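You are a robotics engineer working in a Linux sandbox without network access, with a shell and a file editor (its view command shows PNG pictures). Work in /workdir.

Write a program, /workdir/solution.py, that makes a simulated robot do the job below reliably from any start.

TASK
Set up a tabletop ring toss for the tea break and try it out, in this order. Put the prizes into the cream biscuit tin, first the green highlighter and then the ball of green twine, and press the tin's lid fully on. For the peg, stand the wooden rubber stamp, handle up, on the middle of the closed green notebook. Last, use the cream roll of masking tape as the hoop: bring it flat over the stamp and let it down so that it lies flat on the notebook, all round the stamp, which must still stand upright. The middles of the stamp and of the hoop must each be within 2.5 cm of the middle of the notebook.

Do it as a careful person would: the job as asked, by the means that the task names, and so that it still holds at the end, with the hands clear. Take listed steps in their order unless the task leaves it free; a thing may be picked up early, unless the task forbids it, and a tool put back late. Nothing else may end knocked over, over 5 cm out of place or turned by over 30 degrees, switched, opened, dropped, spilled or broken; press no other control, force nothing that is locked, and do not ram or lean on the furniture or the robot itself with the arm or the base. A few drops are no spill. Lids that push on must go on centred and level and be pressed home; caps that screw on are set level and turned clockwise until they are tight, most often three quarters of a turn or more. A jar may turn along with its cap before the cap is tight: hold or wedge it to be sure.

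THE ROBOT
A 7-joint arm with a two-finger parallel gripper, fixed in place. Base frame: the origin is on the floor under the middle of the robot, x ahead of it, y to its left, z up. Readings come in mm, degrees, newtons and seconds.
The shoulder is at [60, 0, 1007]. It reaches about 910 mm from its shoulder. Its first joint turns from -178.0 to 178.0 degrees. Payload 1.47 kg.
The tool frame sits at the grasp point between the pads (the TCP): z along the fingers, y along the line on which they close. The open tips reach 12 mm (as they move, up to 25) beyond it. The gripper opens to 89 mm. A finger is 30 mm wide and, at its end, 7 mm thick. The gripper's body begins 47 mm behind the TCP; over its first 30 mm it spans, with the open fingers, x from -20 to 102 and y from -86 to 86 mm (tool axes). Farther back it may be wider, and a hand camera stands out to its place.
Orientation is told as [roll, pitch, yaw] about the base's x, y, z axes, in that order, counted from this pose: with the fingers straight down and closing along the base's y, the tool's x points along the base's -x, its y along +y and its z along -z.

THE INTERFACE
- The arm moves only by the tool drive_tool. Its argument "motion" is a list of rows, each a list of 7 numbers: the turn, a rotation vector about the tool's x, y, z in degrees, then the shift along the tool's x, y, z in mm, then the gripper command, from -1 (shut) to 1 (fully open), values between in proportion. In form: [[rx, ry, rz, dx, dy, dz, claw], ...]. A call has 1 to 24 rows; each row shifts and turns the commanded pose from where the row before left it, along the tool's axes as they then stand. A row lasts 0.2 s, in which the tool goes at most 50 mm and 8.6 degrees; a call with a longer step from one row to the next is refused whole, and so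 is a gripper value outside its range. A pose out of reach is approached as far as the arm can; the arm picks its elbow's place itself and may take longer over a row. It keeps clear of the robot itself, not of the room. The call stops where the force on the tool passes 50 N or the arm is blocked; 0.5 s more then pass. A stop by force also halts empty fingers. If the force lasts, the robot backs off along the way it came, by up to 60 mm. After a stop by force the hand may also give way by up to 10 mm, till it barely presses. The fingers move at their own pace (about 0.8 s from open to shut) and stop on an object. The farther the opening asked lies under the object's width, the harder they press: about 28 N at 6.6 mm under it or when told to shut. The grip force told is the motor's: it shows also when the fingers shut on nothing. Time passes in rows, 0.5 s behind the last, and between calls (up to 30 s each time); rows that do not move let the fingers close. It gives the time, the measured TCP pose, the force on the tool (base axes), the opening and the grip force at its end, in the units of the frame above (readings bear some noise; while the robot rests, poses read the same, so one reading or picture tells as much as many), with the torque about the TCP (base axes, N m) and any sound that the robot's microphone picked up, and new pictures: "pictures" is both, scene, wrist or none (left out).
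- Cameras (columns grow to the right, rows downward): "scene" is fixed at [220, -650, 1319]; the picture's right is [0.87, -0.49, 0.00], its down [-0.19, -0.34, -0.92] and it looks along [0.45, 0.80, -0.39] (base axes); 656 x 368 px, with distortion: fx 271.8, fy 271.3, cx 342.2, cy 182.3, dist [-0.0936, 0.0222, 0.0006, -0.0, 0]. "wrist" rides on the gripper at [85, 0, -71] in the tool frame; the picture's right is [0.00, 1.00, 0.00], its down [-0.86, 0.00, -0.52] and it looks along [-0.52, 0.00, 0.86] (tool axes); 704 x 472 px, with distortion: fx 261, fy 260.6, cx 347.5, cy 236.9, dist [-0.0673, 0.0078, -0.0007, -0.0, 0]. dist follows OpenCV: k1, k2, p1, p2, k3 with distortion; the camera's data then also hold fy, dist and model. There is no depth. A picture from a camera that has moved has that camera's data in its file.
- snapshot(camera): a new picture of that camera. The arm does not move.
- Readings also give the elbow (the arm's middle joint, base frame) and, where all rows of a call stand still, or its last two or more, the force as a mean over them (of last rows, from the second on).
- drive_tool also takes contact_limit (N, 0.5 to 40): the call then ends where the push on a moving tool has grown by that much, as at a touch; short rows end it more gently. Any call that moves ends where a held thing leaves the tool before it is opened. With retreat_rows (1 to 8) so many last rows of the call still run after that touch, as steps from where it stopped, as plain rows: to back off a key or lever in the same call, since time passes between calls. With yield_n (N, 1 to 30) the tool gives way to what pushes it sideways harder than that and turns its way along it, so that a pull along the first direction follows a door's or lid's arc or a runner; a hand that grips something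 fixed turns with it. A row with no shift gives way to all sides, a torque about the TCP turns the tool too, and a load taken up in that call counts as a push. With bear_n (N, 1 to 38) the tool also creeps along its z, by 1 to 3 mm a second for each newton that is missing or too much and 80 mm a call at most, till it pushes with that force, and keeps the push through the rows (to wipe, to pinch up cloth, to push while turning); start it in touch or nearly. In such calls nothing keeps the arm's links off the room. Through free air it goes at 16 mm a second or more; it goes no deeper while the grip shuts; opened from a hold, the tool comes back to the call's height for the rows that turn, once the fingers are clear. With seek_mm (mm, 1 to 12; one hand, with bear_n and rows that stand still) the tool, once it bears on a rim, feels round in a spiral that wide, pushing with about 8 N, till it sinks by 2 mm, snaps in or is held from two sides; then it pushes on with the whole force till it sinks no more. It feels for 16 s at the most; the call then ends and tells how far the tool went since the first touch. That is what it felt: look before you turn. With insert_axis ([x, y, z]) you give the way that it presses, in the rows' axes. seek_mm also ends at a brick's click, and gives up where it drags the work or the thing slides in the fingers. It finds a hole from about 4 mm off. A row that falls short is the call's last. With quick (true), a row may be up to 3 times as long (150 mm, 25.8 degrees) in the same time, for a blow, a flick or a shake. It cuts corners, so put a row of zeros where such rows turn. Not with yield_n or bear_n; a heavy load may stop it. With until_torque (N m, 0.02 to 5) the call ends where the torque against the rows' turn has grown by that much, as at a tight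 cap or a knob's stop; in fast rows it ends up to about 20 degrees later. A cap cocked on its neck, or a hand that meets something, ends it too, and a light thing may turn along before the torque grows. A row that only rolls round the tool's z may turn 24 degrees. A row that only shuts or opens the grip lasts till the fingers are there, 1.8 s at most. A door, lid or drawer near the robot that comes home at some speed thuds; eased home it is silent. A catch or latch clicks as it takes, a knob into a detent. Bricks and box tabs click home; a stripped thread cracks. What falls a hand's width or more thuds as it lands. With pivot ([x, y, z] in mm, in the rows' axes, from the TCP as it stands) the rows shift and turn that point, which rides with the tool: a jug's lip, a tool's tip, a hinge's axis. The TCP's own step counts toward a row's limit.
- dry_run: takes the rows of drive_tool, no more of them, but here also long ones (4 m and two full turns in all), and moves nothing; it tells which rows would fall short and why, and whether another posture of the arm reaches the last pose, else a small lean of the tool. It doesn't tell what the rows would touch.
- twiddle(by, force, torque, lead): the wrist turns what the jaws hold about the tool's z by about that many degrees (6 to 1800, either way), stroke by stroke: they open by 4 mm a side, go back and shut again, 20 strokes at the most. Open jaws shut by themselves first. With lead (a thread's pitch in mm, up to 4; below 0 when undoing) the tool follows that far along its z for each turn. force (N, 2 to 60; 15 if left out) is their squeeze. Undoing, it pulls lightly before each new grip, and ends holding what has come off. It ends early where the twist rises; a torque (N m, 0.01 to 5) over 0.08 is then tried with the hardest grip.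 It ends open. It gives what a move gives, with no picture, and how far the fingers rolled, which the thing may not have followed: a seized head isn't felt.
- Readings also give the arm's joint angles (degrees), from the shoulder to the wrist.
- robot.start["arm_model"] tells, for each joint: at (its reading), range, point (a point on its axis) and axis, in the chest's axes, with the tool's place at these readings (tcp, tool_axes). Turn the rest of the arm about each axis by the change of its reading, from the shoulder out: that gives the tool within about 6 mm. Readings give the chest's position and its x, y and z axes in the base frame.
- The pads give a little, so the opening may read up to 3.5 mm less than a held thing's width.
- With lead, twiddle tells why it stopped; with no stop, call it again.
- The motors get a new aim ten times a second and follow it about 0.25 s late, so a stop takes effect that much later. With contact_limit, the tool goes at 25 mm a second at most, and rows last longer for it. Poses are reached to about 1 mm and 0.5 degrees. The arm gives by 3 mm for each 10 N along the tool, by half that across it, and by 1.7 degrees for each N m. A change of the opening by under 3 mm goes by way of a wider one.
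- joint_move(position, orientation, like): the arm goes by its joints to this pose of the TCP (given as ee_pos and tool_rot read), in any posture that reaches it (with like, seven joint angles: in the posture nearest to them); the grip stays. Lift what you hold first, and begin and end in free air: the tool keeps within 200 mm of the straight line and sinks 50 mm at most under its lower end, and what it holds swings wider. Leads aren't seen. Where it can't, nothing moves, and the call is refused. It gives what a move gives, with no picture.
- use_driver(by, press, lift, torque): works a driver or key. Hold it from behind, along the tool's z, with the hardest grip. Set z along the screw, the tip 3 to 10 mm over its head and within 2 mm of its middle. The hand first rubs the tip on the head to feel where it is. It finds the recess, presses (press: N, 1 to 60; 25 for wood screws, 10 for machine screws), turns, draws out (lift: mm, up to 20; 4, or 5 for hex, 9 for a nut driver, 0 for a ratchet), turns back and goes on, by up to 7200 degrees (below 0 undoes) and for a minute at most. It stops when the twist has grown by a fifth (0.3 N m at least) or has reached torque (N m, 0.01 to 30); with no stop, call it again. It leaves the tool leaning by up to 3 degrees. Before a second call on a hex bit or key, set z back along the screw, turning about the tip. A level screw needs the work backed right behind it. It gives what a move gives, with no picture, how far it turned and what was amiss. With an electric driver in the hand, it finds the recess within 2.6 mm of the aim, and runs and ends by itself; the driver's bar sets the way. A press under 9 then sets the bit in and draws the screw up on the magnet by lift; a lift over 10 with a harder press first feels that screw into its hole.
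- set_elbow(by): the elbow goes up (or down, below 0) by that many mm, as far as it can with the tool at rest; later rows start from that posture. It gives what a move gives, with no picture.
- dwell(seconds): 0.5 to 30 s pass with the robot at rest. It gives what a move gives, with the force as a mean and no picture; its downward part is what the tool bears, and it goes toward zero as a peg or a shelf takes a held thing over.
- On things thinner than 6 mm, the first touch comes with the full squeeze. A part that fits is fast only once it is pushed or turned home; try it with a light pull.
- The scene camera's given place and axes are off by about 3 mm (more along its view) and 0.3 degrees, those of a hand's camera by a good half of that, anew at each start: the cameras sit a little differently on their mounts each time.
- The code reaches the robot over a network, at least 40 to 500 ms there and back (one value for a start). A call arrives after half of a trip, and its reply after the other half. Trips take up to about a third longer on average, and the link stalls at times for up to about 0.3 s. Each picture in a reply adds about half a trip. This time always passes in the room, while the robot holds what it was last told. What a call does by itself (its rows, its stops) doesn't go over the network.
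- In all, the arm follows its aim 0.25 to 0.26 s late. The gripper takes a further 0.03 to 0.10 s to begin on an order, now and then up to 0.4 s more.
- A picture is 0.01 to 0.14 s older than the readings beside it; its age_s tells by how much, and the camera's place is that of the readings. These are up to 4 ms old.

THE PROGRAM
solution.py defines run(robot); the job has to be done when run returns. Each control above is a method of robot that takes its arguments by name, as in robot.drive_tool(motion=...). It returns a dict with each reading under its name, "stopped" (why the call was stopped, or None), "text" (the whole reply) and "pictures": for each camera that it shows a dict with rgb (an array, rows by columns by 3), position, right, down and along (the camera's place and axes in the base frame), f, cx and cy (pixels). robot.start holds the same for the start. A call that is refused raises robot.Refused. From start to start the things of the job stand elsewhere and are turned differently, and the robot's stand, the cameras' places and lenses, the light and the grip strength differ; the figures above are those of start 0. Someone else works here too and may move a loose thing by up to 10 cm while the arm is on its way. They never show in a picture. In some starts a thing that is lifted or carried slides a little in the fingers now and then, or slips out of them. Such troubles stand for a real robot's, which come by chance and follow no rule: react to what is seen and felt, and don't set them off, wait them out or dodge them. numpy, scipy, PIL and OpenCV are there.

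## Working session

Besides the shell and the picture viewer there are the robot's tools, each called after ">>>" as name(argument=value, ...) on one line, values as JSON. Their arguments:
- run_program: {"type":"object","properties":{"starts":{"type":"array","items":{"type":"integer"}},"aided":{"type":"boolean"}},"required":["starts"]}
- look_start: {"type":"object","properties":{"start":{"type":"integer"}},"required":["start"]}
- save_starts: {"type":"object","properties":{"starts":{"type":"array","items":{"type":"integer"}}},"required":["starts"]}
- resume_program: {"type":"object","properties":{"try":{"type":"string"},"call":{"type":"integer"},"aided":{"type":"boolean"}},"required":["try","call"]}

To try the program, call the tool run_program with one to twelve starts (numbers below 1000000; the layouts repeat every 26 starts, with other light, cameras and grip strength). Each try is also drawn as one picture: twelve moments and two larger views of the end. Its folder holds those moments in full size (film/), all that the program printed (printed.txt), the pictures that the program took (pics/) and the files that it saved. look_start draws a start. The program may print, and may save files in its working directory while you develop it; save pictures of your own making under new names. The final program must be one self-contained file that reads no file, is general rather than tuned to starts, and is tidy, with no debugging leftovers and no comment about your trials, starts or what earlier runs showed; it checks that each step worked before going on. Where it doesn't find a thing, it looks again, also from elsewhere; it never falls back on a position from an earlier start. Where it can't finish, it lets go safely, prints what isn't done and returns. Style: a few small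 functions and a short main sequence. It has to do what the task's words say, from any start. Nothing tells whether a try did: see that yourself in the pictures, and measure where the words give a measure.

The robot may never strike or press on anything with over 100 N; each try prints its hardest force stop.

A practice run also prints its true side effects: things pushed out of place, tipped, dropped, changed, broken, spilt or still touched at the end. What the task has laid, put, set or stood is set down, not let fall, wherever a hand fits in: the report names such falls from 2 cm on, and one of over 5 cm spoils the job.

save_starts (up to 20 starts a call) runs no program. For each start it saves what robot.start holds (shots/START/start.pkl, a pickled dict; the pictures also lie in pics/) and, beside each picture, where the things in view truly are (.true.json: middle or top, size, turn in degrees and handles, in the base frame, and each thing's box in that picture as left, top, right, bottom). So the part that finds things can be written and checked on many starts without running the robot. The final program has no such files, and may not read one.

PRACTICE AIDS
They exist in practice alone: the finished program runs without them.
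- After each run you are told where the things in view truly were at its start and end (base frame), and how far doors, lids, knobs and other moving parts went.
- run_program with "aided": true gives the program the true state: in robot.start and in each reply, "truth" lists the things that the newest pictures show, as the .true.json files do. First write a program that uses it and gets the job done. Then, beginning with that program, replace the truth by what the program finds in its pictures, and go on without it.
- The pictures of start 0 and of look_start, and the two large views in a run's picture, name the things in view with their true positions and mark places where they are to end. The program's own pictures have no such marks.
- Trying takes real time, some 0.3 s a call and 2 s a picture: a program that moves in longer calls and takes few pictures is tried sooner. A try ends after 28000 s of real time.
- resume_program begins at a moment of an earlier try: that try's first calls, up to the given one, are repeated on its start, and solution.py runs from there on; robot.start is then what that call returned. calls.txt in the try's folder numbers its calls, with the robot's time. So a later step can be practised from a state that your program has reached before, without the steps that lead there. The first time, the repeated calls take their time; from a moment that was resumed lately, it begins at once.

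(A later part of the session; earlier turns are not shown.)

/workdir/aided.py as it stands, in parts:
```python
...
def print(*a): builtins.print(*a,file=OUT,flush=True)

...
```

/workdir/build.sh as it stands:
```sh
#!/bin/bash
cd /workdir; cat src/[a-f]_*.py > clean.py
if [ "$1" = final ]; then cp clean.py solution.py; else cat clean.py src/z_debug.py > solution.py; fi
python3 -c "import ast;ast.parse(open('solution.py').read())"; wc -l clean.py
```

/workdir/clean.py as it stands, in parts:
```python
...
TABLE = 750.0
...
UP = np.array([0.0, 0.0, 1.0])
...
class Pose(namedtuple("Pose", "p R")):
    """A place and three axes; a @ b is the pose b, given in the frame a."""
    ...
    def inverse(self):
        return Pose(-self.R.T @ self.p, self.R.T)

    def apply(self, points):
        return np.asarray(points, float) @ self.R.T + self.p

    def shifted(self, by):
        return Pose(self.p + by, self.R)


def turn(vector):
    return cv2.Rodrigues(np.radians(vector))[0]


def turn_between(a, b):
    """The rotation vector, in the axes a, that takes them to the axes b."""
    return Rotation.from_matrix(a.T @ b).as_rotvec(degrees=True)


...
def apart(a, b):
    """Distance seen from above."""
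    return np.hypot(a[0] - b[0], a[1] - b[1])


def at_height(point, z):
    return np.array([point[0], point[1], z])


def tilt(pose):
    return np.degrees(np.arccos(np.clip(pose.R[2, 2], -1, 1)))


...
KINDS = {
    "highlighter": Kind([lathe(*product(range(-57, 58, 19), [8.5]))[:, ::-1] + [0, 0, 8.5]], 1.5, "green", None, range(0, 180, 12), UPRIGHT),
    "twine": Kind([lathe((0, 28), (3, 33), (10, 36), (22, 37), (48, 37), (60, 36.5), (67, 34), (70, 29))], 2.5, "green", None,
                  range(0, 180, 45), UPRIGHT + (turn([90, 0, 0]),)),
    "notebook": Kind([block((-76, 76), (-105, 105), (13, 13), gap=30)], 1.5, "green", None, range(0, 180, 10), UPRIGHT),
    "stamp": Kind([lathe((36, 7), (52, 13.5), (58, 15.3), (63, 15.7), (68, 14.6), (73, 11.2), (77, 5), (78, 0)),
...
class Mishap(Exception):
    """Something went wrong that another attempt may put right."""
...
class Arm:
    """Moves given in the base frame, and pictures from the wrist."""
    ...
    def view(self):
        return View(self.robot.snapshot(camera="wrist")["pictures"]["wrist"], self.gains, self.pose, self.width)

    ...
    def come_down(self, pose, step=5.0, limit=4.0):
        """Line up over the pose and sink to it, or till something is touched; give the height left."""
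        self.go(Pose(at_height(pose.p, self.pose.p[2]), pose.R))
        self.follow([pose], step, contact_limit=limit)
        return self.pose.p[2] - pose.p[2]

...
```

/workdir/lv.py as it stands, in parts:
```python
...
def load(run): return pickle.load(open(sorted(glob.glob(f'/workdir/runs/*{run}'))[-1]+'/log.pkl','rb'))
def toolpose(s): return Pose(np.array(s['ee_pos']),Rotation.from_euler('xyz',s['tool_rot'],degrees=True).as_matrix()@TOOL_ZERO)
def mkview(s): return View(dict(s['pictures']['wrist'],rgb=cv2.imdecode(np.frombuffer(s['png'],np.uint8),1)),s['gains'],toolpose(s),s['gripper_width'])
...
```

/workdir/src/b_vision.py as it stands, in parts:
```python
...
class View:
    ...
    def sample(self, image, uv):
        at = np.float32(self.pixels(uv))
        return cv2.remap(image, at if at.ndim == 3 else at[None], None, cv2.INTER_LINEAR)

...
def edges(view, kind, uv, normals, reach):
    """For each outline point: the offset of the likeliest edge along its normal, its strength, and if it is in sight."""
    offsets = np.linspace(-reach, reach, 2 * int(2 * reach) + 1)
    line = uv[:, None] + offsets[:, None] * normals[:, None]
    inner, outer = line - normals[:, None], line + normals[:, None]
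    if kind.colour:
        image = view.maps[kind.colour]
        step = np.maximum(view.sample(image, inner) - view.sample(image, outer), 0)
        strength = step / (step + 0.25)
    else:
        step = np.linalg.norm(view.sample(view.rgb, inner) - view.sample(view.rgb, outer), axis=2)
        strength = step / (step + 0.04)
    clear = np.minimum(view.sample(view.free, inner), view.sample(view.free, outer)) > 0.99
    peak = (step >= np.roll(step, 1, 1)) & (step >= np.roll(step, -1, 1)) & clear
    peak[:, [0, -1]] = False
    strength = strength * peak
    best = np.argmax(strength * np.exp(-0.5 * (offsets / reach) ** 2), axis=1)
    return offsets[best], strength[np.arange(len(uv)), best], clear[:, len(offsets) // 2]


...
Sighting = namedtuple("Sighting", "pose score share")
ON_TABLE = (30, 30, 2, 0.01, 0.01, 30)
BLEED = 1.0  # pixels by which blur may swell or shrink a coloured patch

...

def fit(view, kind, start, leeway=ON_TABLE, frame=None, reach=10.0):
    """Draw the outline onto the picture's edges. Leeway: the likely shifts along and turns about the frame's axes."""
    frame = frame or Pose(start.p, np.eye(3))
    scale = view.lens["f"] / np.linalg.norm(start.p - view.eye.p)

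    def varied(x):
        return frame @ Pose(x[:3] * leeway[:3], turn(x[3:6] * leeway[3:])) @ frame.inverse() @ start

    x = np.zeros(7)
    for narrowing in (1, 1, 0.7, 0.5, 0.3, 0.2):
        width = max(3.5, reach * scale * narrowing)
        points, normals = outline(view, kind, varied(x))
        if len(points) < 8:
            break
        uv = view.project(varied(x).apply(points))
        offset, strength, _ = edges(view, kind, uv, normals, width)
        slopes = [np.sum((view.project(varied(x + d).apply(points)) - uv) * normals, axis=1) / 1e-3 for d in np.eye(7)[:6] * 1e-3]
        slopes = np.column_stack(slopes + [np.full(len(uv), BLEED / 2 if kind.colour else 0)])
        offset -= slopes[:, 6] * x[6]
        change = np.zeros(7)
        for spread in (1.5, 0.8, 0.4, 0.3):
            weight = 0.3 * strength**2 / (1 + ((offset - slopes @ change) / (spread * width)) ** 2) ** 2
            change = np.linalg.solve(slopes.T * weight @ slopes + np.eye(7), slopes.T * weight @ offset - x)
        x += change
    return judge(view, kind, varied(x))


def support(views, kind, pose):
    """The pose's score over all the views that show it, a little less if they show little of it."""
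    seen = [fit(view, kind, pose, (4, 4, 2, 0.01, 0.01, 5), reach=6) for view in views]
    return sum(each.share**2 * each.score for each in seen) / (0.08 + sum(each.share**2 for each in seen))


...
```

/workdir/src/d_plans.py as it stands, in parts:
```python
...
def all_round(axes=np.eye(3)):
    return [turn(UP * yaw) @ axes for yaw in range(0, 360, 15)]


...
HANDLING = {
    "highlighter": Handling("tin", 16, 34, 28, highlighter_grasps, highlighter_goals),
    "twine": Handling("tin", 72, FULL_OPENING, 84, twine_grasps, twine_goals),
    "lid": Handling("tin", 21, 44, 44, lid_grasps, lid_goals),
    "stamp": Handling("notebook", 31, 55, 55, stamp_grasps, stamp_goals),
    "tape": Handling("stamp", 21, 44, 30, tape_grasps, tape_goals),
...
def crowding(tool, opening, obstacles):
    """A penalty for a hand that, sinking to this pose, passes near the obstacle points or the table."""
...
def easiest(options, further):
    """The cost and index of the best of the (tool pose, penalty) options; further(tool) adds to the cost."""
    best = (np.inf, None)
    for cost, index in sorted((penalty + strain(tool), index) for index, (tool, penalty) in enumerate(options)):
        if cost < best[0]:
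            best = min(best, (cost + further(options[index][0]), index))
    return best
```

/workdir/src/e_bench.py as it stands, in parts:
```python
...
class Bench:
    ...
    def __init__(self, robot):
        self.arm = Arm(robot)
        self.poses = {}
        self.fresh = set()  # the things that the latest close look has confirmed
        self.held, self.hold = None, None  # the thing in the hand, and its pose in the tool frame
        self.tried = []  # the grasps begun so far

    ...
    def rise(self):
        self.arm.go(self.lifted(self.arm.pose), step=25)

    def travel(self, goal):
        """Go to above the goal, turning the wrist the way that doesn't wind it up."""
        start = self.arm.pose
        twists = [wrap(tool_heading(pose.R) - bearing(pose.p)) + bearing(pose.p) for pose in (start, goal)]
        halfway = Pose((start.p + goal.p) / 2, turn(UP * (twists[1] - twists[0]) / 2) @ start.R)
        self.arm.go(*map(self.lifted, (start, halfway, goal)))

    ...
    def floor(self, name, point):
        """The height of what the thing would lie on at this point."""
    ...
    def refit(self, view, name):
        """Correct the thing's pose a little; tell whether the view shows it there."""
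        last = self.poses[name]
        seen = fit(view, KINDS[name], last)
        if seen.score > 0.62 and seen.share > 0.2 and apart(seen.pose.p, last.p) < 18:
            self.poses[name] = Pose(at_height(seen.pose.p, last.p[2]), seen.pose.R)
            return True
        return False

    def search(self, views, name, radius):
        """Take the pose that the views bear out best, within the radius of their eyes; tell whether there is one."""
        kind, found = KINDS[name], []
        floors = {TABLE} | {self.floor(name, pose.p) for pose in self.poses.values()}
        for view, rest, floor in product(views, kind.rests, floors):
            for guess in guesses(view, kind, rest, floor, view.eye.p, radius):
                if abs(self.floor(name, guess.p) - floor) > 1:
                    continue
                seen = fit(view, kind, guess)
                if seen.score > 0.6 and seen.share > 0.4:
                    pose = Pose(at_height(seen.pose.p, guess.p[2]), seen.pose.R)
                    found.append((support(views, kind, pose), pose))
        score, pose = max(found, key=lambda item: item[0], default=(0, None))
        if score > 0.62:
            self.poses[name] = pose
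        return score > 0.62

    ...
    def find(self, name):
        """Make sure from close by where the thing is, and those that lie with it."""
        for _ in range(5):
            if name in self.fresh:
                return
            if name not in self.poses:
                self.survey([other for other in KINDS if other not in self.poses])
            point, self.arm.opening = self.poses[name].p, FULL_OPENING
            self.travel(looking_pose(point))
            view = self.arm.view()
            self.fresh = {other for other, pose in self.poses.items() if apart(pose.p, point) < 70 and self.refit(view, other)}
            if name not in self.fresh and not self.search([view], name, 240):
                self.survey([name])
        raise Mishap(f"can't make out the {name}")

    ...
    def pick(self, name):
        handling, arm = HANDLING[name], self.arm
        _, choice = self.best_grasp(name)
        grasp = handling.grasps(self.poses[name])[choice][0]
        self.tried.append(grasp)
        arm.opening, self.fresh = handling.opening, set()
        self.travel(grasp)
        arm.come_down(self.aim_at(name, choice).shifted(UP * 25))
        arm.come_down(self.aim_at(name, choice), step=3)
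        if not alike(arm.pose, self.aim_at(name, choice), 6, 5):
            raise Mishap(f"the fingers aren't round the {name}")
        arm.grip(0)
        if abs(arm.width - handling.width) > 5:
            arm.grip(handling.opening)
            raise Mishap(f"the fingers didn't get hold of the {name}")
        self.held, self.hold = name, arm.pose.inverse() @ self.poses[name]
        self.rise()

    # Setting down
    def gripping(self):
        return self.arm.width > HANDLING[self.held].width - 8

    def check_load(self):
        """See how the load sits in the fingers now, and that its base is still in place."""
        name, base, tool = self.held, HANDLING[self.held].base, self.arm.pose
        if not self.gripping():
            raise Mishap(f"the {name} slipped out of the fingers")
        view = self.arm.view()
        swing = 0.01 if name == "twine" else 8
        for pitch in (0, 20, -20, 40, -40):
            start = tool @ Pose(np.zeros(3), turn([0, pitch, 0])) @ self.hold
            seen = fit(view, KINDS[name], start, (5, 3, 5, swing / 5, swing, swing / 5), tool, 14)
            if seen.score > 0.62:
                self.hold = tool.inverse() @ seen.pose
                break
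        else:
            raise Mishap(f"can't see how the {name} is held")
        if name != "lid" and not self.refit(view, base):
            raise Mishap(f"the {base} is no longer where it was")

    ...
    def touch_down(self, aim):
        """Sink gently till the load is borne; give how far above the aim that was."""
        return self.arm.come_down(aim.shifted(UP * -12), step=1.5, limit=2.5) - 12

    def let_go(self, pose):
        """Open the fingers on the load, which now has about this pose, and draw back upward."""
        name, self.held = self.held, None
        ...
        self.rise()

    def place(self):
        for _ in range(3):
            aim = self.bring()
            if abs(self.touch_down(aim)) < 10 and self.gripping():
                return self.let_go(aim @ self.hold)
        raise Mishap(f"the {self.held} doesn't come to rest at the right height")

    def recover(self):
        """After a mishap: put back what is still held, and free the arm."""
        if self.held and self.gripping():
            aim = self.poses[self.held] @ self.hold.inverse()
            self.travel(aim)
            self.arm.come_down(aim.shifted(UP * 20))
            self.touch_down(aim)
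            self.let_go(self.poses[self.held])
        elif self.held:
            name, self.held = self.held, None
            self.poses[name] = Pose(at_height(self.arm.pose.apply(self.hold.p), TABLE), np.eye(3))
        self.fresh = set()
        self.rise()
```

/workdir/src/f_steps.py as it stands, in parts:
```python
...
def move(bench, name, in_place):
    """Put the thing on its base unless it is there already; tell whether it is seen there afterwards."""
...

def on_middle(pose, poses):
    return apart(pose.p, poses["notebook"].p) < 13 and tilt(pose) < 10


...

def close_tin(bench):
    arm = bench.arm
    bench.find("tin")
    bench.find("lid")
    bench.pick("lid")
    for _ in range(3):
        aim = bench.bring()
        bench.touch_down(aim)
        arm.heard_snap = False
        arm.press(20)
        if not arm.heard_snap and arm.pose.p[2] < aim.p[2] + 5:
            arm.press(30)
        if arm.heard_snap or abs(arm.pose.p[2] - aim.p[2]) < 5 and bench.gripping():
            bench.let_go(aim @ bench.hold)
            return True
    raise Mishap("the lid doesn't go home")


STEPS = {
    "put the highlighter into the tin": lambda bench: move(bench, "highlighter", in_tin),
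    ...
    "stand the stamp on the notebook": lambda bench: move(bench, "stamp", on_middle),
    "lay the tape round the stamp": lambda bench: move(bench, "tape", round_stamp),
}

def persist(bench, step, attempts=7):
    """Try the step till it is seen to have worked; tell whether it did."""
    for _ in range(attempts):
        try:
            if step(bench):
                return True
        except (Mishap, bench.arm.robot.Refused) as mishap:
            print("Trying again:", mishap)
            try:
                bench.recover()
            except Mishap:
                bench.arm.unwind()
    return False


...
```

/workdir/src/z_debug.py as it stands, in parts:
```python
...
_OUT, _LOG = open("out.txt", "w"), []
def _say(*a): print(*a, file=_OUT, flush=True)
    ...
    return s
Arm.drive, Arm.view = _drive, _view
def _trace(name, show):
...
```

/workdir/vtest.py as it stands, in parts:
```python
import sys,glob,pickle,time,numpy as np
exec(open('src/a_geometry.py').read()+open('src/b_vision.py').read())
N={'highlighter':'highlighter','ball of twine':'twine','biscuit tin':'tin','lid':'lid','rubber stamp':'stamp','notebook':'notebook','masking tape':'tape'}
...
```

```bash
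cd /workdir; python3 - <<'E'
b=open('src/b_vision.py').read()
b=b.replace('''        strength = step / (step + 0.04)
''','''        strength = step / (step + 0.04)
    if kind.skin is not None:
        beside = [view.sample(view.maps["cream"], line + side * normals[:, None]) for side in (-2.5, 2.5)]
        strength *= 0.4 + 0.6 * np.maximum(*beside)
''')
b=b.replace('''def support(''','''def fit_lying(view, kind, start):
    """Fit a thing that lies as at the start; a wide one may also prove to be propped up on something."""
    flat = fit(view, kind, start)
    if kind.skin is not None and flat.score < 0.85:
        propped = fit(view, kind, start, PROPPED)
        if propped.score > flat.score + 0.15 and tilt(propped.pose) > 3:
            return propped
    return flat._replace(pose=Pose(at_height(flat.pose.p, start.p[2]), flat.pose.R))


def support(''')
b=b.replace('''ON_TABLE = (30, 30, 2, 0.01, 0.01, 30)
''','''FLAT, PROPPED = (30, 30, 2, 0.01, 0.01, 30), (30, 30, 8, 8, 8, 0.01)
''').replace("leeway=ON_TABLE","leeway=FLAT")
open('src/b_vision.py','w').write(b)

e=open('src/e_bench.py').read()
e=e.replace('''        self.poses = {}
''','''        self.poses, self.homes = {}, {}  # where each thing is, and where it was first picked up
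''')
e=e.replace('''        seen = fit(view, KINDS[name], last)
        if seen.score > 0.62 and seen.share > 0.2 and apart(seen.pose.p, last.p) < 18:
            self.poses[name] = Pose(at_height(seen.pose.p, last.p[2]), seen.pose.R)
''','''        seen = fit_lying(view, KINDS[name], last)
        if seen.score > 0.62 and seen.share > 0.2 and apart(seen.pose.p, last.p) < 18:
            self.poses[name] = seen.pose
''')
e=e.replace('''                seen = fit(view, kind, guess)
                if seen.score > 0.6 and seen.share > 0.4:
                    pose = Pose(at_height(seen.pose.p, guess.p[2]), seen.pose.R)
                    found.append((support(views, kind, pose), pose))
''','''                seen = fit_lying(view, kind, guess)
                if seen.score > 0.6 and seen.share > 0.4:
                    found.append((support(views, kind, seen.pose), seen.pose))
''')
e=e.replace('''        self.held, self.hold = name, arm.pose.inverse() @ self.poses[name]
''','''        self.held, self.hold = name, arm.pose.inverse() @ self.poses[name]
        self.homes.setdefault(name, self.poses[name])
''')
old=e[e.index("        view = self.arm.view()\n        swing"):e.index('        if name != "lid" and not')]
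new='''        view, expected = self.arm.view(), tool @ self.hold
        seen = fit_held(view, KINDS[name], tool, self.hold, 0.01 if name == "twine" else 8)
        if seen.score < 0.62:
            raise Mishap(f"can't see how the {name} is held")
        self.hold = tool.inverse() @ Pose(at_height(seen.pose.p, expected.p[2]), seen.pose.R)
'''
e=e.replace(old,new)
e=e.replace("if abs(self.touch_down(aim)) < 10 and self.gripping():","if -8 < self.touch_down(aim) < 12 and self.gripping():")
old=e[e.index("    def recover("):]
new='''    def put_back(self):
        """Set the load down where it was first picked up."""
        name, last, home = self.held, self.poses[self.held], self.homes[self.held]
        point = at_height(home.p, TABLE + last.p[2] - self.floor(name, last.p))
        options = [(Pose(point, axes) @ self.hold.inverse(), 10 * abs(axes[:, 0] @ home.R[:, 1])) for axes in all_round(last.R)]
        obstacles = self.obstacles(TABLE, name)
        aim = options[easiest(options, lambda tool: crowding(tool, HANDLING[name].release, obstacles))[1]][0]
        self.travel(aim)
        self.arm.come_down(aim.shifted(UP * 20))
        self.touch_down(aim)
        self.let_go(aim @ self.hold)

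    def recover(self):
        """After a mishap: put back what is still held, and free the arm."""
        if self.held and self.gripping():
            self.put_back()
        elif self.held:
            name, self.held = self.held, None
            self.poses[name] = Pose(at_height(self.arm.pose.apply(self.hold.p), TABLE), np.eye(3))
        self.fresh = set()
        self.rise()
'''
e=e.replace(old,new)
open('src/e_bench.py','w').write(e)

b=open('src/b_vision.py').read()
b=b.replace('''def support(''','''def fit_held(view, kind, tool, hold, swing):
    """Fit a thing in the fingers, which may have slid, or swung between the pads by about that many degrees."""
    best = Sighting(tool @ hold, 0.0, 0.0)
    for pitch, reach in ((0, 6), (0, 14), (2, 14), (-2, 14), (4, 14), (-4, 14)):
        start = tool @ Pose(np.zeros(3), turn([0, pitch * swing, 0])) @ hold
        seen = fit(view, kind, start, (5, 3, 5, swing / 5, swing, swing / 5), tool, reach)
        if seen.score > best.score + 0.05:
            best = seen
        if best.score > 0.9:
            break
    return best


def support(''')
open('src/b_vision.py','w').write(b)

f=open('src/f_steps.py').read()
old=f[f.index("def on_middle("):f.index("def close_tin(")]
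new='''def on_middle(pose, poses, tolerance=12):
    return apart(pose.p, poses["notebook"].p) < tolerance and tilt(pose) < 4


def round_stamp(pose, poses):
    return apart(pose.p, poses["stamp"].p) < 20 and on_middle(pose, poses, 20) and on_middle(poses["stamp"], poses, 20)


'''
f=f.replace(old,new)
f=f.replace('''STEPS = {''','''def ring_stamp(bench):
    """Lay the tape round the stamp, first standing that up again if it has been upset."""
    bench.find("notebook")
    bench.find("stamp")
    if on_middle(bench.poses["stamp"], bench.poses, 16):
        return move(bench, "tape", round_stamp)
    bench.find("tape")
    if round_stamp(bench.poses["tape"], bench.poses):
        return True
    if "tape" in bench.homes and min(apart(bench.poses["tape"].p, bench.poses[name].p) for name in ("notebook", "stamp")) < 130:
        bench.pick("tape")
        bench.put_back()
    move(bench, "stamp", on_middle)
    return False


STEPS = {''').replace('lambda bench: move(bench, "tape", round_stamp),','ring_stamp,').replace("attempts=7","attempts=15")
open('src/f_steps.py','w').write(f)

z=open('src/z_debug.py').read()
old=z[z.index("def fit(view"):z.index("Arm.drive, Arm.view =")]
new='''def _note(caller, kind, start, s):
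    n = [n for n in KINDS if KINDS[n] is kind][0]; _LOG[-1][1]['fits'].append((n, s.pose.p, s.pose.R, s.score, s.share))
    _say(f"      {caller} {n} score {s.score:.2f} share {s.share:.2f} at {s.pose.p.round(1)} moved {(s.pose.p - start.p).round(1)} turned {np.linalg.norm(turn_between(start.R, s.pose.R)):.1f} tilt {tilt(s.pose):.1f}")
_lying0, _held0 = fit_lying, fit_held
def fit_lying(view, kind, start):
    s = _lying0(view, kind, start)
    if _inspect.currentframe().f_back.f_code.co_name == "refit": _note("refit", kind, start, s)
    return s
def fit_held(view, kind, tool, hold, swing):
    s = _held0(view, kind, tool, hold, swing); _note("held", kind, tool @ hold, s); return s
'''
open('src/z_debug.py','w').write(z.replace(old,new))
E
./build.sh; cat > ht.py <<'E'
from lv import *
for run in ('011_start0','011_start9','011_start20'):
    L=load(run); hold=None; out={}
    for i,(t,s) in enumerate(L):
        v=None
        for n,p,R,sc,sh in s['fits'][:1]:
            if t.endswith('aim_at'): hold=toolpose(s).inverse()@Pose(at_height(p,TABLE),R); v=mkview(s); f=fit_lying(v,KINDS[n],Pose(at_height(p,TABLE),R)); out.setdefault(n+' at',[]).append(f'{f.score:.2f}')
            if t.endswith('check_load'):
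                tool=toolpose(s); f=fit_held(mkview(s),KINDS[n],tool,hold,0.01 if n=='twine' else 8)
                out.setdefault(n,[]).append(f"{f.score:.2f}/{np.linalg.norm(turn_between((tool@hold).R,f.pose.R)):.1f}/{apart(f.pose.p,(tool@hold).p):.0f}")
    for n in out: print(run,n,' '.join(out[n][:8]))
E
python3 ht.py
```

```text
915 clean.py
011_start0 highlighter at 0.98 0.99 1.00
011_start0 highlighter 0.99/4.1/2 1.00/5.4/1
011_start0 twine at 1.00 1.00 0.99
011_start0 twine 0.85/0.0/3 0.94/0.0/3
011_start0 lid at 1.00 0.99 0.98
011_start0 lid 0.98/0.5/3 0.96/0.5/2
011_start0 stamp at 1.00 0.98 0.98
011_start0 stamp 0.94/0.4/2 0.92/0.5/2
011_start0 tape at 1.00 0.00 1.00 1.00 1.00
011_start0 tape 0.98/0.6/4 0.97/0.6/4 0.97/0.4/3 0.97/0.6/4
011_start9 highlighter at 0.98 0.98 0.98
011_start9 highlighter 1.00/1.2/4 0.99/1.0/4
011_start9 twine at 1.00 1.00 0.99
011_start9 twine 0.87/0.0/3 0.97/0.0/3
011_start9 lid at 1.00 1.00 0.99
011_start9 lid 0.95/0.2/3 0.97/0.2/3
011_start9 stamp at 1.00 1.00 1.00
011_start9 stamp 0.98/0.5/3 0.97/0.5/3
011_start9 tape at 0.99 0.99 0.98 1.00 1.00 0.96 1.00 1.00
011_start9 tape 0.96/2.2/2 0.91/2.2/2 0.92/2.1/2 0.87/2.1/2
011_start20 highlighter at 0.90 0.88 0.88 0.90 0.88 0.90
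011_start20 highlighter 1.00/2.5/2 1.00/2.1/1 0.99/3.8/1 1.00/1.9/1 1.00/3.3/1 1.00/1.9/1 1.00/3.8/1 1.00/2.9/1
011_start20 twine at 1.00 1.00 0.83 1.00 1.00 0.83 1.00 1.00
011_start20 twine 0.72/0.0/2 0.76/0.0/2 0.74/0.0/2 0.74/0.0/2 0.72/0.0/2 0.74/0.0/2 0.69/0.0/1 0.76/0.0/1
```

```bash
cd /workdir; sed -i 's/(5, 3, 5, swing \/ 5, swing, swing \/ 5)/(6, 3, 6, swing \/ 5, swing, swing \/ 5)/' src/b_vision.py; sed -i 's/        if seen.score < 0.62:/        if seen.score < 0.5:/' src/e_bench.py; ./build.sh
cat > summ.py <<'E'
import sys,glob,re,numpy as np
for d in sorted(glob.glob(f'/workdir/runs/{sys.argv[1]}_*'),key=lambda x:int(x.split('start')[-1])):
    T=open(d+'/out.txt').read().split('\n')
    td=[l.split()[1][:4]+l.split()[2] for l in T if l.startswith('    touch_down')]
    el=min(int(m.group(1)) for l in T for m in [re.search(r' e(\d+) ',l)] if m)
    sc={}
    for l in T:
        m=re.match(r'      (refit|held) (\w+) score ([\d.]+)',l)
        if m and float(m.group(3))>0.45: k=m.group(1)[0]+m.group(2)[:4]; sc[k]=min(sc.get(k,1),float(m.group(3)))
    print(d.split('/')[-1],'elbow',el,'snaps',sum('snap' in l for l in T),'reach',sum('reach' in l for l in T),'td',' '.join(td),'| low',{k:v for k,v in sc.items() if v<0.75})
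E
```

```text
915 clean.py
```

>>> run_program(starts=[20,1,3,5,6,8,10,12])

```text
start 20: the program ran to its end; ended at 197 s after 116 calls; force stops 0; side effects: none; picture: runs/014_start20/film.png
truly, at the start (base frame, mm): highlighter middle [339.0, 374.0, 758.0], turned 177.0 degrees; biscuit tin middle [580.0, 246.0, 792.0], turned -4.0 degrees; ball of twine middle [383.0, 270.0, 785.0], turned 109.0 degrees; rubber stamp middle [751.0, -85.0, 789.0], turned -90.0 degrees; notebook middle [420.0, 30.0, 756.0], turned -90.0 degrees; masking tape middle [402.0, -143.0, 762.0], turned -132.0 degrees; order card middle [600.0, -150.0, 750.0], turned -88.0 degrees; ink pad middle [599.0, -305.0, 757.0], turned -90.0 degrees; desk fan vanes middle [843.0, 110.0, 1015.0], turned to -0.0 degrees (shut 0.0, open 180.0); ink pad lid middle [671.0, -305.0, 752.0], turned to 180.0 degrees (shut 0.0, open 180.0); round sticker middle [746.0, -197.0, 751.0], turned -90.0 degrees
truly, at the end (base frame, mm): biscuit tin middle [582.0, 249.0, 792.0], turned -4.0 degrees; rubber stamp middle [421.0, 30.0, 802.0], turned -121.0 degrees; notebook middle [420.0, 30.0, 756.0], turned -90.0 degrees; masking tape middle [421.0, 29.0, 775.0], turned -95.0 degrees; lid middle [582.0, 249.0, 838.0], turned -115.0 degrees; order card middle [600.0, -150.0, 750.0], turned -88.0 degrees; ink pad middle [599.0, -305.0, 757.0], turned -90.0 degrees; desk fan speed dial middle [815.0, 110.0, 797.0], turned to 0.0 degrees (shut 0.0, open 120.0); round sticker middle [746.0, -197.0, 751.0], turned -90.0 degrees
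truly, parts that move: desk fan vanes turns from 0 (shut) to 180 (open) degrees: -0 at the start, -0 to -0 on the way, -0 at the end; ink pad lid turns from 0 (shut) to 180 (open) degrees: 180 at the start, 180 to 180 on the way, 180 at the end; desk fan speed dial turns from 0 (shut) to 120 (open) degrees: 0 at the start, 0 to 0 on the way, 0 at the end; top green box blank left dust flap turns from 90 (shut) to 0 (open) degrees: 0 at the start, 0 to 0 on the way, 0 at the end; top green box blank tuck flap turns from 90 (shut) to 0 (open) degrees: -0.1 at the start, -0.1 to -0.1 on the way, -0.1 at the end; green box blank tuck flap turns from 90 (shut) to 0 (open) degrees: 0 at the start, 0 to 0 on the way, 0 at the end; top green box blank left back hook flap turns from 90 (shut) to 0 (open) degrees: -0 at the start, -0 to -0 on the way, -0 at the end; green box blank left back hook flap turns from 90 (shut) to 0 (open) degrees: -0 at the start, -0 to -0 on the way, -0 at the end
The ring toss is set up and tried out.

start 1: the program ran to its end; ended at 202 s after 131 calls; force stops 0; side effects: none; picture: runs/014_start1/film.png
truly, at the start (base frame, mm): highlighter middle [198.0, 430.0, 758.0], turned -134.0 degrees; biscuit tin middle [464.0, 544.0, 792.0], turned -131.0 degrees; ball of twine middle [293.0, 309.0, 785.0], turned 154.0 degrees; rubber stamp middle [624.0, 449.0, 789.0], turned -45.0 degrees; notebook middle [477.0, 214.0, 756.0], turned -77.0 degrees; masking tape middle [730.0, 31.0, 762.0], turned 1.0 degrees; lid middle [169.0, 608.0, 767.0], turned -45.0 degrees
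truly, at the end (base frame, mm): biscuit tin middle [464.0, 542.0, 792.0], turned -131.0 degrees; rubber stamp middle [479.0, 209.0, 802.0], turned -14.0 degrees; notebook middle [477.0, 214.0, 756.0], turned -77.0 degrees; masking tape middle [479.0, 210.0, 775.0], turned -22.0 degrees; order card middle [742.0, 248.0, 750.0], turned -43.0 degrees; lid middle [464.0, 542.0, 838.0], turned -69.0 degrees; ink pad middle [851.0, 138.0, 757.0], turned -45.0 degrees
truly, parts that move: desk fan speed dial turns from 0 (shut) to 120 (open) degrees: 0 at the start, 0 to 0 on the way, 0 at the end; top green box blank left dust flap turns from 90 (shut) to 0 (open) degrees: 0 at the start, 0 to 0 on the way, 0 at the end; desk fan vanes turns from 0 (shut) to 180 (open) degrees: -0 at the start, -0 to -0 on the way, -0 at the end; top green box blank tuck flap turns from 90 (shut) to 0 (open) degrees: -0.1 at the start, -0.1 to -0.1 on the way, -0.1 at the end; green box blank tuck flap turns from 90 (shut) to 0 (open) degrees: -0.1 at the start, -0.1 to -0.1 on the way, -0.1 at the end; green box blank tuck flap turns from 90 (shut) to 0 (open) degrees: 0 at the start, 0 to 0 on the way, 0 at the end; top green box blank lid turns from 90 (shut) to 0 (open) degrees: 0 at the start, 0 to 0 on the way, 0 at the end; green box blank left dust flap turns from 90 (shut) to 0 (open) degrees: 0 at the start, 0 to 0 on the way, 0 at the end
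Trying again: the tape is no longer where it was
The ring toss is set up and tried out.

start 3: the program ran to its end; ended at 235 s after 140 calls; force stops 0; side effects: none; picture: runs/014_start3/film.png
truly, at the start (base frame, mm): highlighter middle [240.0, 354.0, 758.0], turned 45.0 degrees; biscuit tin middle [420.0, 465.0, 792.0], turned -133.0 degrees; ball of twine middle [332.0, 271.0, 785.0], turned -41.0 degrees; rubber stamp middle [810.0, 273.0, 789.0], turned -45.0 degrees; notebook middle [472.0, 214.0, 756.0], turned -47.0 degrees; masking tape middle [642.0, -12.0, 762.0], turned -155.0 degrees
truly, at the end (base frame, mm): biscuit tin middle [421.0, 467.0, 792.0], turned -133.0 degrees; rubber stamp middle [473.0, 212.0, 802.0], turned 2.0 degrees; notebook middle [472.0, 214.0, 756.0], turned -47.0 degrees; masking tape middle [473.0, 213.0, 775.0], turned -148.0 degrees; lid middle [421.0, 467.0, 838.0], turned -76.0 degrees; order card middle [742.0, 177.0, 750.0], turned -43.0 degrees; desk fan speed dial middle [710.0, 513.0, 797.0], turned to 0.0 degrees (shut 0.0, open 120.0)
truly, parts that move: top green box blank left dust flap turns from 90 (shut) to 0 (open) degrees: 0 at the start, 0 to 0 on the way, 0 at the end; top green box blank tuck flap turns from 90 (shut) to 0 (open) degrees: -0.1 at the start, -0.1 to -0.1 on the way, -0.1 at the end; green box blank tuck flap turns from 90 (shut) to 0 (open) degrees: 0 at the start, 0 to 0 on the way, 0 at the end; green box blank tuck flap turns from 90 (shut) to 0 (open) degrees: -0 at the start, -0 to -0 on the way, -0 at the end; desk fan speed dial turns from 0 (shut) to 120 (open) degrees: 0 at the start, 0 to 0 on the way, 0 at the end; green box blank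 tuck flap turns from 90 (shut) to 0 (open) degrees: 0 at the start, 0 to 0 on the way, 0 at the end; top green box blank left back hook flap turns from 90 (shut) to 0 (open) degrees: -0 at the start, -0 to -0 on the way, -0 at the end; green box blank left back hook flap turns from 90 (shut) to 0 (open) degrees: -0 at the start, -0 to -0 on the way, -0 at the end
The ring toss is set up and tried out.

start 5: the program ran to its end; ended at 273 s after 145 calls; force stops 0; side effects: none; picture: runs/014_start5/film.png
truly, at the start (base frame, mm): highlighter middle [272.0, 402.0, 758.0], turned 26.0 degrees; biscuit tin middle [431.0, 559.0, 792.0], turned -45.0 degrees; ball of twine middle [411.0, 356.0, 785.0], turned -50.0 degrees; rubber stamp middle [612.0, 358.0, 789.0], turned -45.0 degrees; notebook middle [600.0, 182.0, 756.0], turned 36.0 degrees; masking tape middle [740.0, 2.0, 762.0], turned 66.0 degrees; desk fan vanes middle [730.0, 604.0, 1015.0], turned to -0.0 degrees (shut 0.0, open 180.0)
truly, at the end (base frame, mm): biscuit tin middle [432.0, 560.0, 792.0], turned -45.0 degrees; rubber stamp middle [603.0, 187.0, 802.0], turned -16.0 degrees; notebook middle [600.0, 182.0, 756.0], turned 36.0 degrees; masking tape middle [601.0, 186.0, 775.0], turned 57.0 degrees; order card middle [742.0, 248.0, 750.0], turned -43.0 degrees; ink pad middle [851.0, 138.0, 757.0], turned -45.0 degrees; ink pad lid middle [902.0, 188.0, 752.0], turned to 180.0 degrees (shut 0.0, open 180.0); lid middle [432.0, 560.0, 838.0], turned -70.0 degrees; backing card of the stickers middle [919.0, 304.0, 750.0], turned -45.0 degrees; marker pen middle [955.0, 78.0, 759.0], turned 43.0 degrees
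truly, parts that move: desk fan vanes turns from 0 (shut) to 180 (open) degrees: -0 at the start, -0 to -0 on the way, -0 at the end; top green box blank left dust flap turns from 90 (shut) to 0 (open) degrees: 0 at the start, 0 to 0 on the way, 0 at the end; top green box blank tuck flap turns from 90 (shut) to 0 (open) degrees: -0.1 at the start, -0.1 to -0.1 on the way, -0.1 at the end; green box blank tuck flap turns from 90 (shut) to 0 (open) degrees: 0 at the start, 0 to 0 on the way, 0 at the end; green box blank tuck flap turns from 90 (shut) to 0 (open) degrees: 0 at the start, 0 to 0 on the way, 0 at the end; desk fan speed dial turns from 0 (shut) to 120 (open) degrees: 0 at the start, 0 to 0 on the way, 0 at the end; top green box blank lid turns from 90 (shut) to 0 (open) degrees: 0 at the start, 0 to 0 on the way, 0 at the end; top green box blank back wall turns from 90 (shut) to 0 (open) degrees: -0 at the start, -0 to -0 on the way, -0 at the end
Trying again: the tape is no longer where it was
The ring toss is set up and tried out.

start 6: the program ran to its end; ended at 221 s after 118 calls; force stops 0; side effects: none; picture: runs/014_start6/film.png
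truly, at the start (base frame, mm): highlighter middle [347.0, 289.0, 758.0], turned -117.0 degrees; biscuit tin middle [425.0, 507.0, 792.0], turned -25.0 degrees; ball of twine middle [280.0, 365.0, 785.0], turned -112.0 degrees; rubber stamp middle [735.0, 282.0, 789.0], turned -45.0 degrees; notebook middle [503.0, 132.0, 756.0], turned 46.0 degrees; masking tape middle [684.0, 15.0, 762.0], turned 173.0 degrees; lid middle [134.0, 573.0, 767.0], turned -45.0 degrees
truly, at the end (base frame, mm): biscuit tin middle [426.0, 510.0, 792.0], turned -25.0 degrees; rubber stamp middle [503.0, 135.0, 802.0], turned -15.0 degrees; notebook middle [503.0, 132.0, 756.0], turned 46.0 degrees; masking tape middle [504.0, 135.0, 775.0], turned 162.0 degrees; order card middle [707.0, 212.0, 750.0], turned -43.0 degrees; ink pad middle [816.0, 102.0, 757.0], turned -45.0 degrees; lid middle [426.0, 510.0, 838.0], turned -68.0 degrees; ink pad lid middle [867.0, 153.0, 752.0], turned to 180.0 degrees (shut 0.0, open 180.0); round sticker middle [843.0, 282.0, 751.0], turned -45.0 degrees
truly, parts that move: desk fan speed dial turns from 0 (shut) to 120 (open) degrees: 0 at the start, 0 to 0 on the way, 0 at the end; top green box blank left dust flap turns from 90 (shut) to 0 (open) degrees: 0 at the start, 0 to 0 on the way, 0 at the end; desk fan vanes turns from 0 (shut) to 180 (open) degrees: -0 at the start, -0 to -0 on the way, -0 at the end; top green box blank tuck flap turns from 90 (shut) to 0 (open) degrees: -0.1 at the start, -0.1 to -0.1 on the way, -0.1 at the end; green box blank tuck flap turns from 90 (shut) to 0 (open) degrees: 0 at the start, 0 to 0 on the way, 0 at the end; top green box blank left back hook flap turns from 90 (shut) to 0 (open) degrees: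 -0 at the start, -0 to -0 on the way, -0 at the end; green box blank tuck flap turns from 90 (shut) to 0 (open) degrees: -0 at the start, -0 to -0 on the way, -0 at the end; top green box blank lid turns from 90 (shut) to 0 (open) degrees: 0 at the start, 0 to 0 on the way, 0 at the end
The ring toss is set up and tried out.

start 8: the program ran to its end; ended at 238 s after 133 calls; force stops 0; side effects: none; picture: runs/014_start8/film.png
truly, at the start (base frame, mm): highlighter middle [194.0, 322.0, 758.0], turned 139.0 degrees; biscuit tin middle [396.0, 523.0, 792.0], turned -45.0 degrees; ball of twine middle [301.0, 367.0, 785.0], turned 42.0 degrees; rubber stamp middle [641.0, 395.0, 789.0], turned -45.0 degrees; notebook middle [441.0, 262.0, 756.0], turned -38.0 degrees; masking tape middle [658.0, -50.0, 762.0], turned 139.0 degrees; desk fan vanes middle [695.0, 568.0, 1015.0], turned to -0.0 degrees (shut 0.0, open 180.0); desk fan speed dial middle [675.0, 548.0, 797.0], turned to 0.0 degrees (shut 0.0, open 120.0); lid middle [134.0, 573.0, 767.0], turned -45.0 degrees
truly, at the end (base frame, mm): biscuit tin middle [484.0, 494.0, 792.0], turned -47.0 degrees; rubber stamp middle [445.0, 260.0, 802.0], turned 0.0 degrees; notebook middle [441.0, 262.0, 756.0], turned -38.0 degrees; masking tape middle [445.0, 259.0, 775.0], turned 149.0 degrees; lid middle [484.0, 494.0, 838.0], turned -79.0 degrees; order card middle [707.0, 212.0, 750.0], turned -43.0 degrees; desk fan speed dial middle [675.0, 548.0, 797.0], turned to 0.0 degrees (shut 0.0, open 120.0)
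truly, parts that move: desk fan vanes turns from 0 (shut) to 180 (open) degrees: -0 at the start, -0 to -0 on the way, -0 at the end; desk fan speed dial turns from 0 (shut) to 120 (open) degrees: 0 at the start, 0 to 0 on the way, 0 at the end; top green box blank left dust flap turns from 90 (shut) to 0 (open) degrees: 0 at the start, 0 to 0 on the way, 0 at the end; top green box blank tuck flap turns from 90 (shut) to 0 (open) degrees: -0.1 at the start, -0.1 to -0.1 on the way, -0.1 at the end; green box blank tuck flap turns from 90 (shut) to 0 (open) degrees: 0 at the start, 0 to 0 on the way, 0 at the end; green box blank tuck flap turns from 90 (shut) to 0 (open) degrees: -0 at the start, -0 to -0 on the way, -0 at the end; top green box blank left back hook flap turns from 90 (shut) to 0 (open) degrees: -0 at the start, -0 to -0 on the way, -0 at the end; green box blank left back hook flap turns from 90 (shut) to 0 (open) degrees: -0 at the start, -0 to -0 on the way, -0 at the end
Trying again: stopped in row 1: the held thing left the tool; the commanded pose is now the measured one
The ring toss is set up and tried out.

start 10: the program ran to its end; ended at 273 s after 191 calls; force stops 0; side effects: none; picture: runs/014_start10/film.png
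truly, at the start (base frame, mm): highlighter middle [254.0, 247.0, 758.0], turned 151.0 degrees; biscuit tin middle [415.0, 499.0, 792.0], turned 60.0 degrees; ball of twine middle [185.0, 374.0, 785.0], turned 128.0 degrees; rubber stamp middle [611.0, 404.0, 789.0], turned -45.0 degrees; notebook middle [466.0, 197.0, 756.0], turned -29.0 degrees; masking tape middle [763.0, -93.0, 762.0], turned -84.0 degrees
truly, at the end (base frame, mm): biscuit tin middle [414.0, 499.0, 792.0], turned 60.0 degrees; rubber stamp middle [465.0, 196.0, 802.0], turned -16.0 degrees; notebook middle [466.0, 197.0, 756.0], turned -29.0 degrees; masking tape middle [464.0, 195.0, 775.0], turned -92.0 degrees; order card middle [707.0, 212.0, 750.0], turned -43.0 degrees; lid middle [414.0, 499.0, 838.0], turned -71.0 degrees; ink pad middle [816.0, 102.0, 757.0], turned -45.0 degrees
truly, parts that move: top green box blank left dust flap turns from 90 (shut) to 0 (open) degrees: 0 at the start, 0 to 0 on the way, 0 at the end; desk fan speed dial turns from 0 (shut) to 120 (open) degrees: 0 at the start, 0 to 0 on the way, 0 at the end; top green box blank tuck flap turns from 90 (shut) to 0 (open) degrees: -0.1 at the start, -0.1 to -0.1 on the way, -0.1 at the end; desk fan vanes turns from 0 (shut) to 180 (open) degrees: -0 at the start, -0 to -0 on the way, -0 at the end; green box blank tuck flap turns from 90 (shut) to 0 (open) degrees: 0 at the start, 0 to 0 on the way, 0 at the end; green box blank tuck flap turns from 90 (shut) to 0 (open) degrees: -0 at the start, -0 to -0 on the way, -0 at the end; top green box blank left back hook flap turns from 90 (shut) to 0 (open) degrees: -0 at the start, -0 to -0 on the way, -0 at the end; green box blank left back hook flap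 turns from 90 (shut) to 0 (open) degrees: -0 at the start, -0 to -0 on the way, -0 at the end
Trying again: the twine is no longer where it was
Trying again: stopped in row 5: the held thing left the tool; the commanded pose is now the measured one
Trying again: stopped in row 11: the held thing left the tool; the commanded pose is now the measured one
Trying again: stopped in row 1: the held thing left the tool; the commanded pose is now the measured one
The ring toss is set up and tried out.

start 12: the program ran to its end; ended at 191 s after 118 calls; force stops 0; side effects: none; picture: runs/014_start12/film.png
truly, at the start (base frame, mm): highlighter middle [260.0, 359.0, 758.0], turned -148.0 degrees; biscuit tin middle [457.0, 489.0, 792.0], turned -50.0 degrees; ball of twine middle [344.0, 315.0, 785.0], turned -94.0 degrees; rubber stamp middle [747.0, 291.0, 789.0], turned -45.0 degrees; notebook middle [477.0, 198.0, 756.0], turned -32.0 degrees; masking tape middle [685.0, -104.0, 762.0], turned 23.0 degrees
truly, at the end (base frame, mm): biscuit tin middle [457.0, 491.0, 792.0], turned -50.0 degrees; rubber stamp middle [478.0, 197.0, 802.0], turned -14.0 degrees; notebook middle [477.0, 198.0, 756.0], turned -32.0 degrees; masking tape middle [478.0, 197.0, 775.0], turned 20.0 degrees; order card middle [707.0, 212.0, 750.0], turned -43.0 degrees; lid middle [457.0, 491.0, 838.0], turned -78.0 degrees; ink pad middle [816.0, 102.0, 757.0], turned -45.0 degrees; round sticker middle [843.0, 282.0, 751.0], turned -45.0 degrees
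truly, parts that move: desk fan speed dial turns from 0 (shut) to 120 (open) degrees: 0 at the start, 0 to 0 on the way, 0 at the end; desk fan vanes turns from 0 (shut) to 180 (open) degrees: -0 at the start, -0 to -0 on the way, -0 at the end; top green box blank left dust flap turns from 90 (shut) to 0 (open) degrees: 0 at the start, 0 to 0 on the way, 0 at the end; green box blank left dust flap turns from 90 (shut) to 0 (open) degrees: 0 at the start, 0 to 0 on the way, 0 at the end; green box blank left dust flap turns from 90 (shut) to 0 (open) degrees: 0 at the start, 0 to 0 on the way, 0 at the end; top green box blank left back hook flap turns from 90 (shut) to 0 (open) degrees: -0 at the start, -0 to -0 on the way, -0 at the end; top green box blank tuck flap turns from 90 (shut) to 0 (open) degrees: -0.1 at the start, -0.1 to -0.1 on the way, -0.1 at the end; green box blank tuck flap turns from 90 (shut) to 0 (open) degrees: -0.1 at the start, -0.1 to 0 on the way, 0 at the end
The ring toss is set up and tried out.
```

```bash
cd /workdir; python3 summ.py 014
```

```text
014_start1 elbow 1140 snaps 1 reach 0 td high4.5 twin-0.1 lid4.2 stam0.5 tape0.0 | low {'rnote': 0.74}
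014_start3 elbow 1118 snaps 1 reach 0 td high1.5 twin0.2 lid1.2 stam0.5 tape-0.2 | low {}
014_start5 elbow 1089 snaps 1 reach 0 td high1.8 twin0.2 lid1.3 stam0.3 tape0.0 | low {}
014_start6 elbow 1163 snaps 1 reach 0 td high4.1 twin-0.1 lid1.4 stam0.2 tape-0.8 | low {}
014_start8 elbow 1148 snaps 1 reach 0 td high2.1 twin0.1 lid9.9 stam-0.2 tape1.0 | low {}
014_start10 elbow 956 snaps 1 reach 0 td high3.2 twin0.9 lid1.6 stam6.0 tape-0.0 | low {}
014_start12 elbow 1161 snaps 1 reach 0 td high4.2 twin0.1 lid2.6 stam0.8 tape0.0 | low {}
014_start20 elbow 1176 snaps 1 reach 0 td high2.4 twin0.1 lid10.2 stam1.3 tape-0.2 | low {'htwin': 0.69}
```

```bash
cd /workdir && ls && cat build.sh && wc -l src/*.py && ls runs | tail -30
```

```text
aidbase.py
aided.py
base.py
build.sh
clean.py
col.py
dbg1.py
dbg2.py
dbg3.py
dbg4.py
dbg5.py
ht.py
keep_solution.py
kin.py
lv.py
mont.py
pics
plantest.py
prof.py
runs
shots
show.py
solution.py
src
start0
summ.py
tools.py
v
vt2.py
vt3.py
vt4.py
vtest.py
#!/bin/bash
cd /workdir; cat src/[a-f]_*.py > clean.py
if [ "$1" = final ]; then cp clean.py solution.py; else cat clean.py src/z_debug.py > solution.py; fi
python3 -c "import ast;ast.parse(open('solution.py').read())"; wc -l clean.py
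  147 src/a_geometry.py
  235 src/b_vision.py
   92 src/c_arm.py
  119 src/d_plans.py
  227 src/e_bench.py
   95 src/f_steps.py
   45 src/z_debug.py
  960 total
003_start13
004_start18
005_start18
006_start0
007_start0
008_start0
009_start11
009_start14
009_start15
009_start2
009_start20
009_start4
009_start7
009_start9
010_start1
011_start0
011_start20
011_start9
012_start9
013_start9
014_start1
014_start10
014_start12
014_start20
014_start3
014_start5
014_start6
014_start8
```

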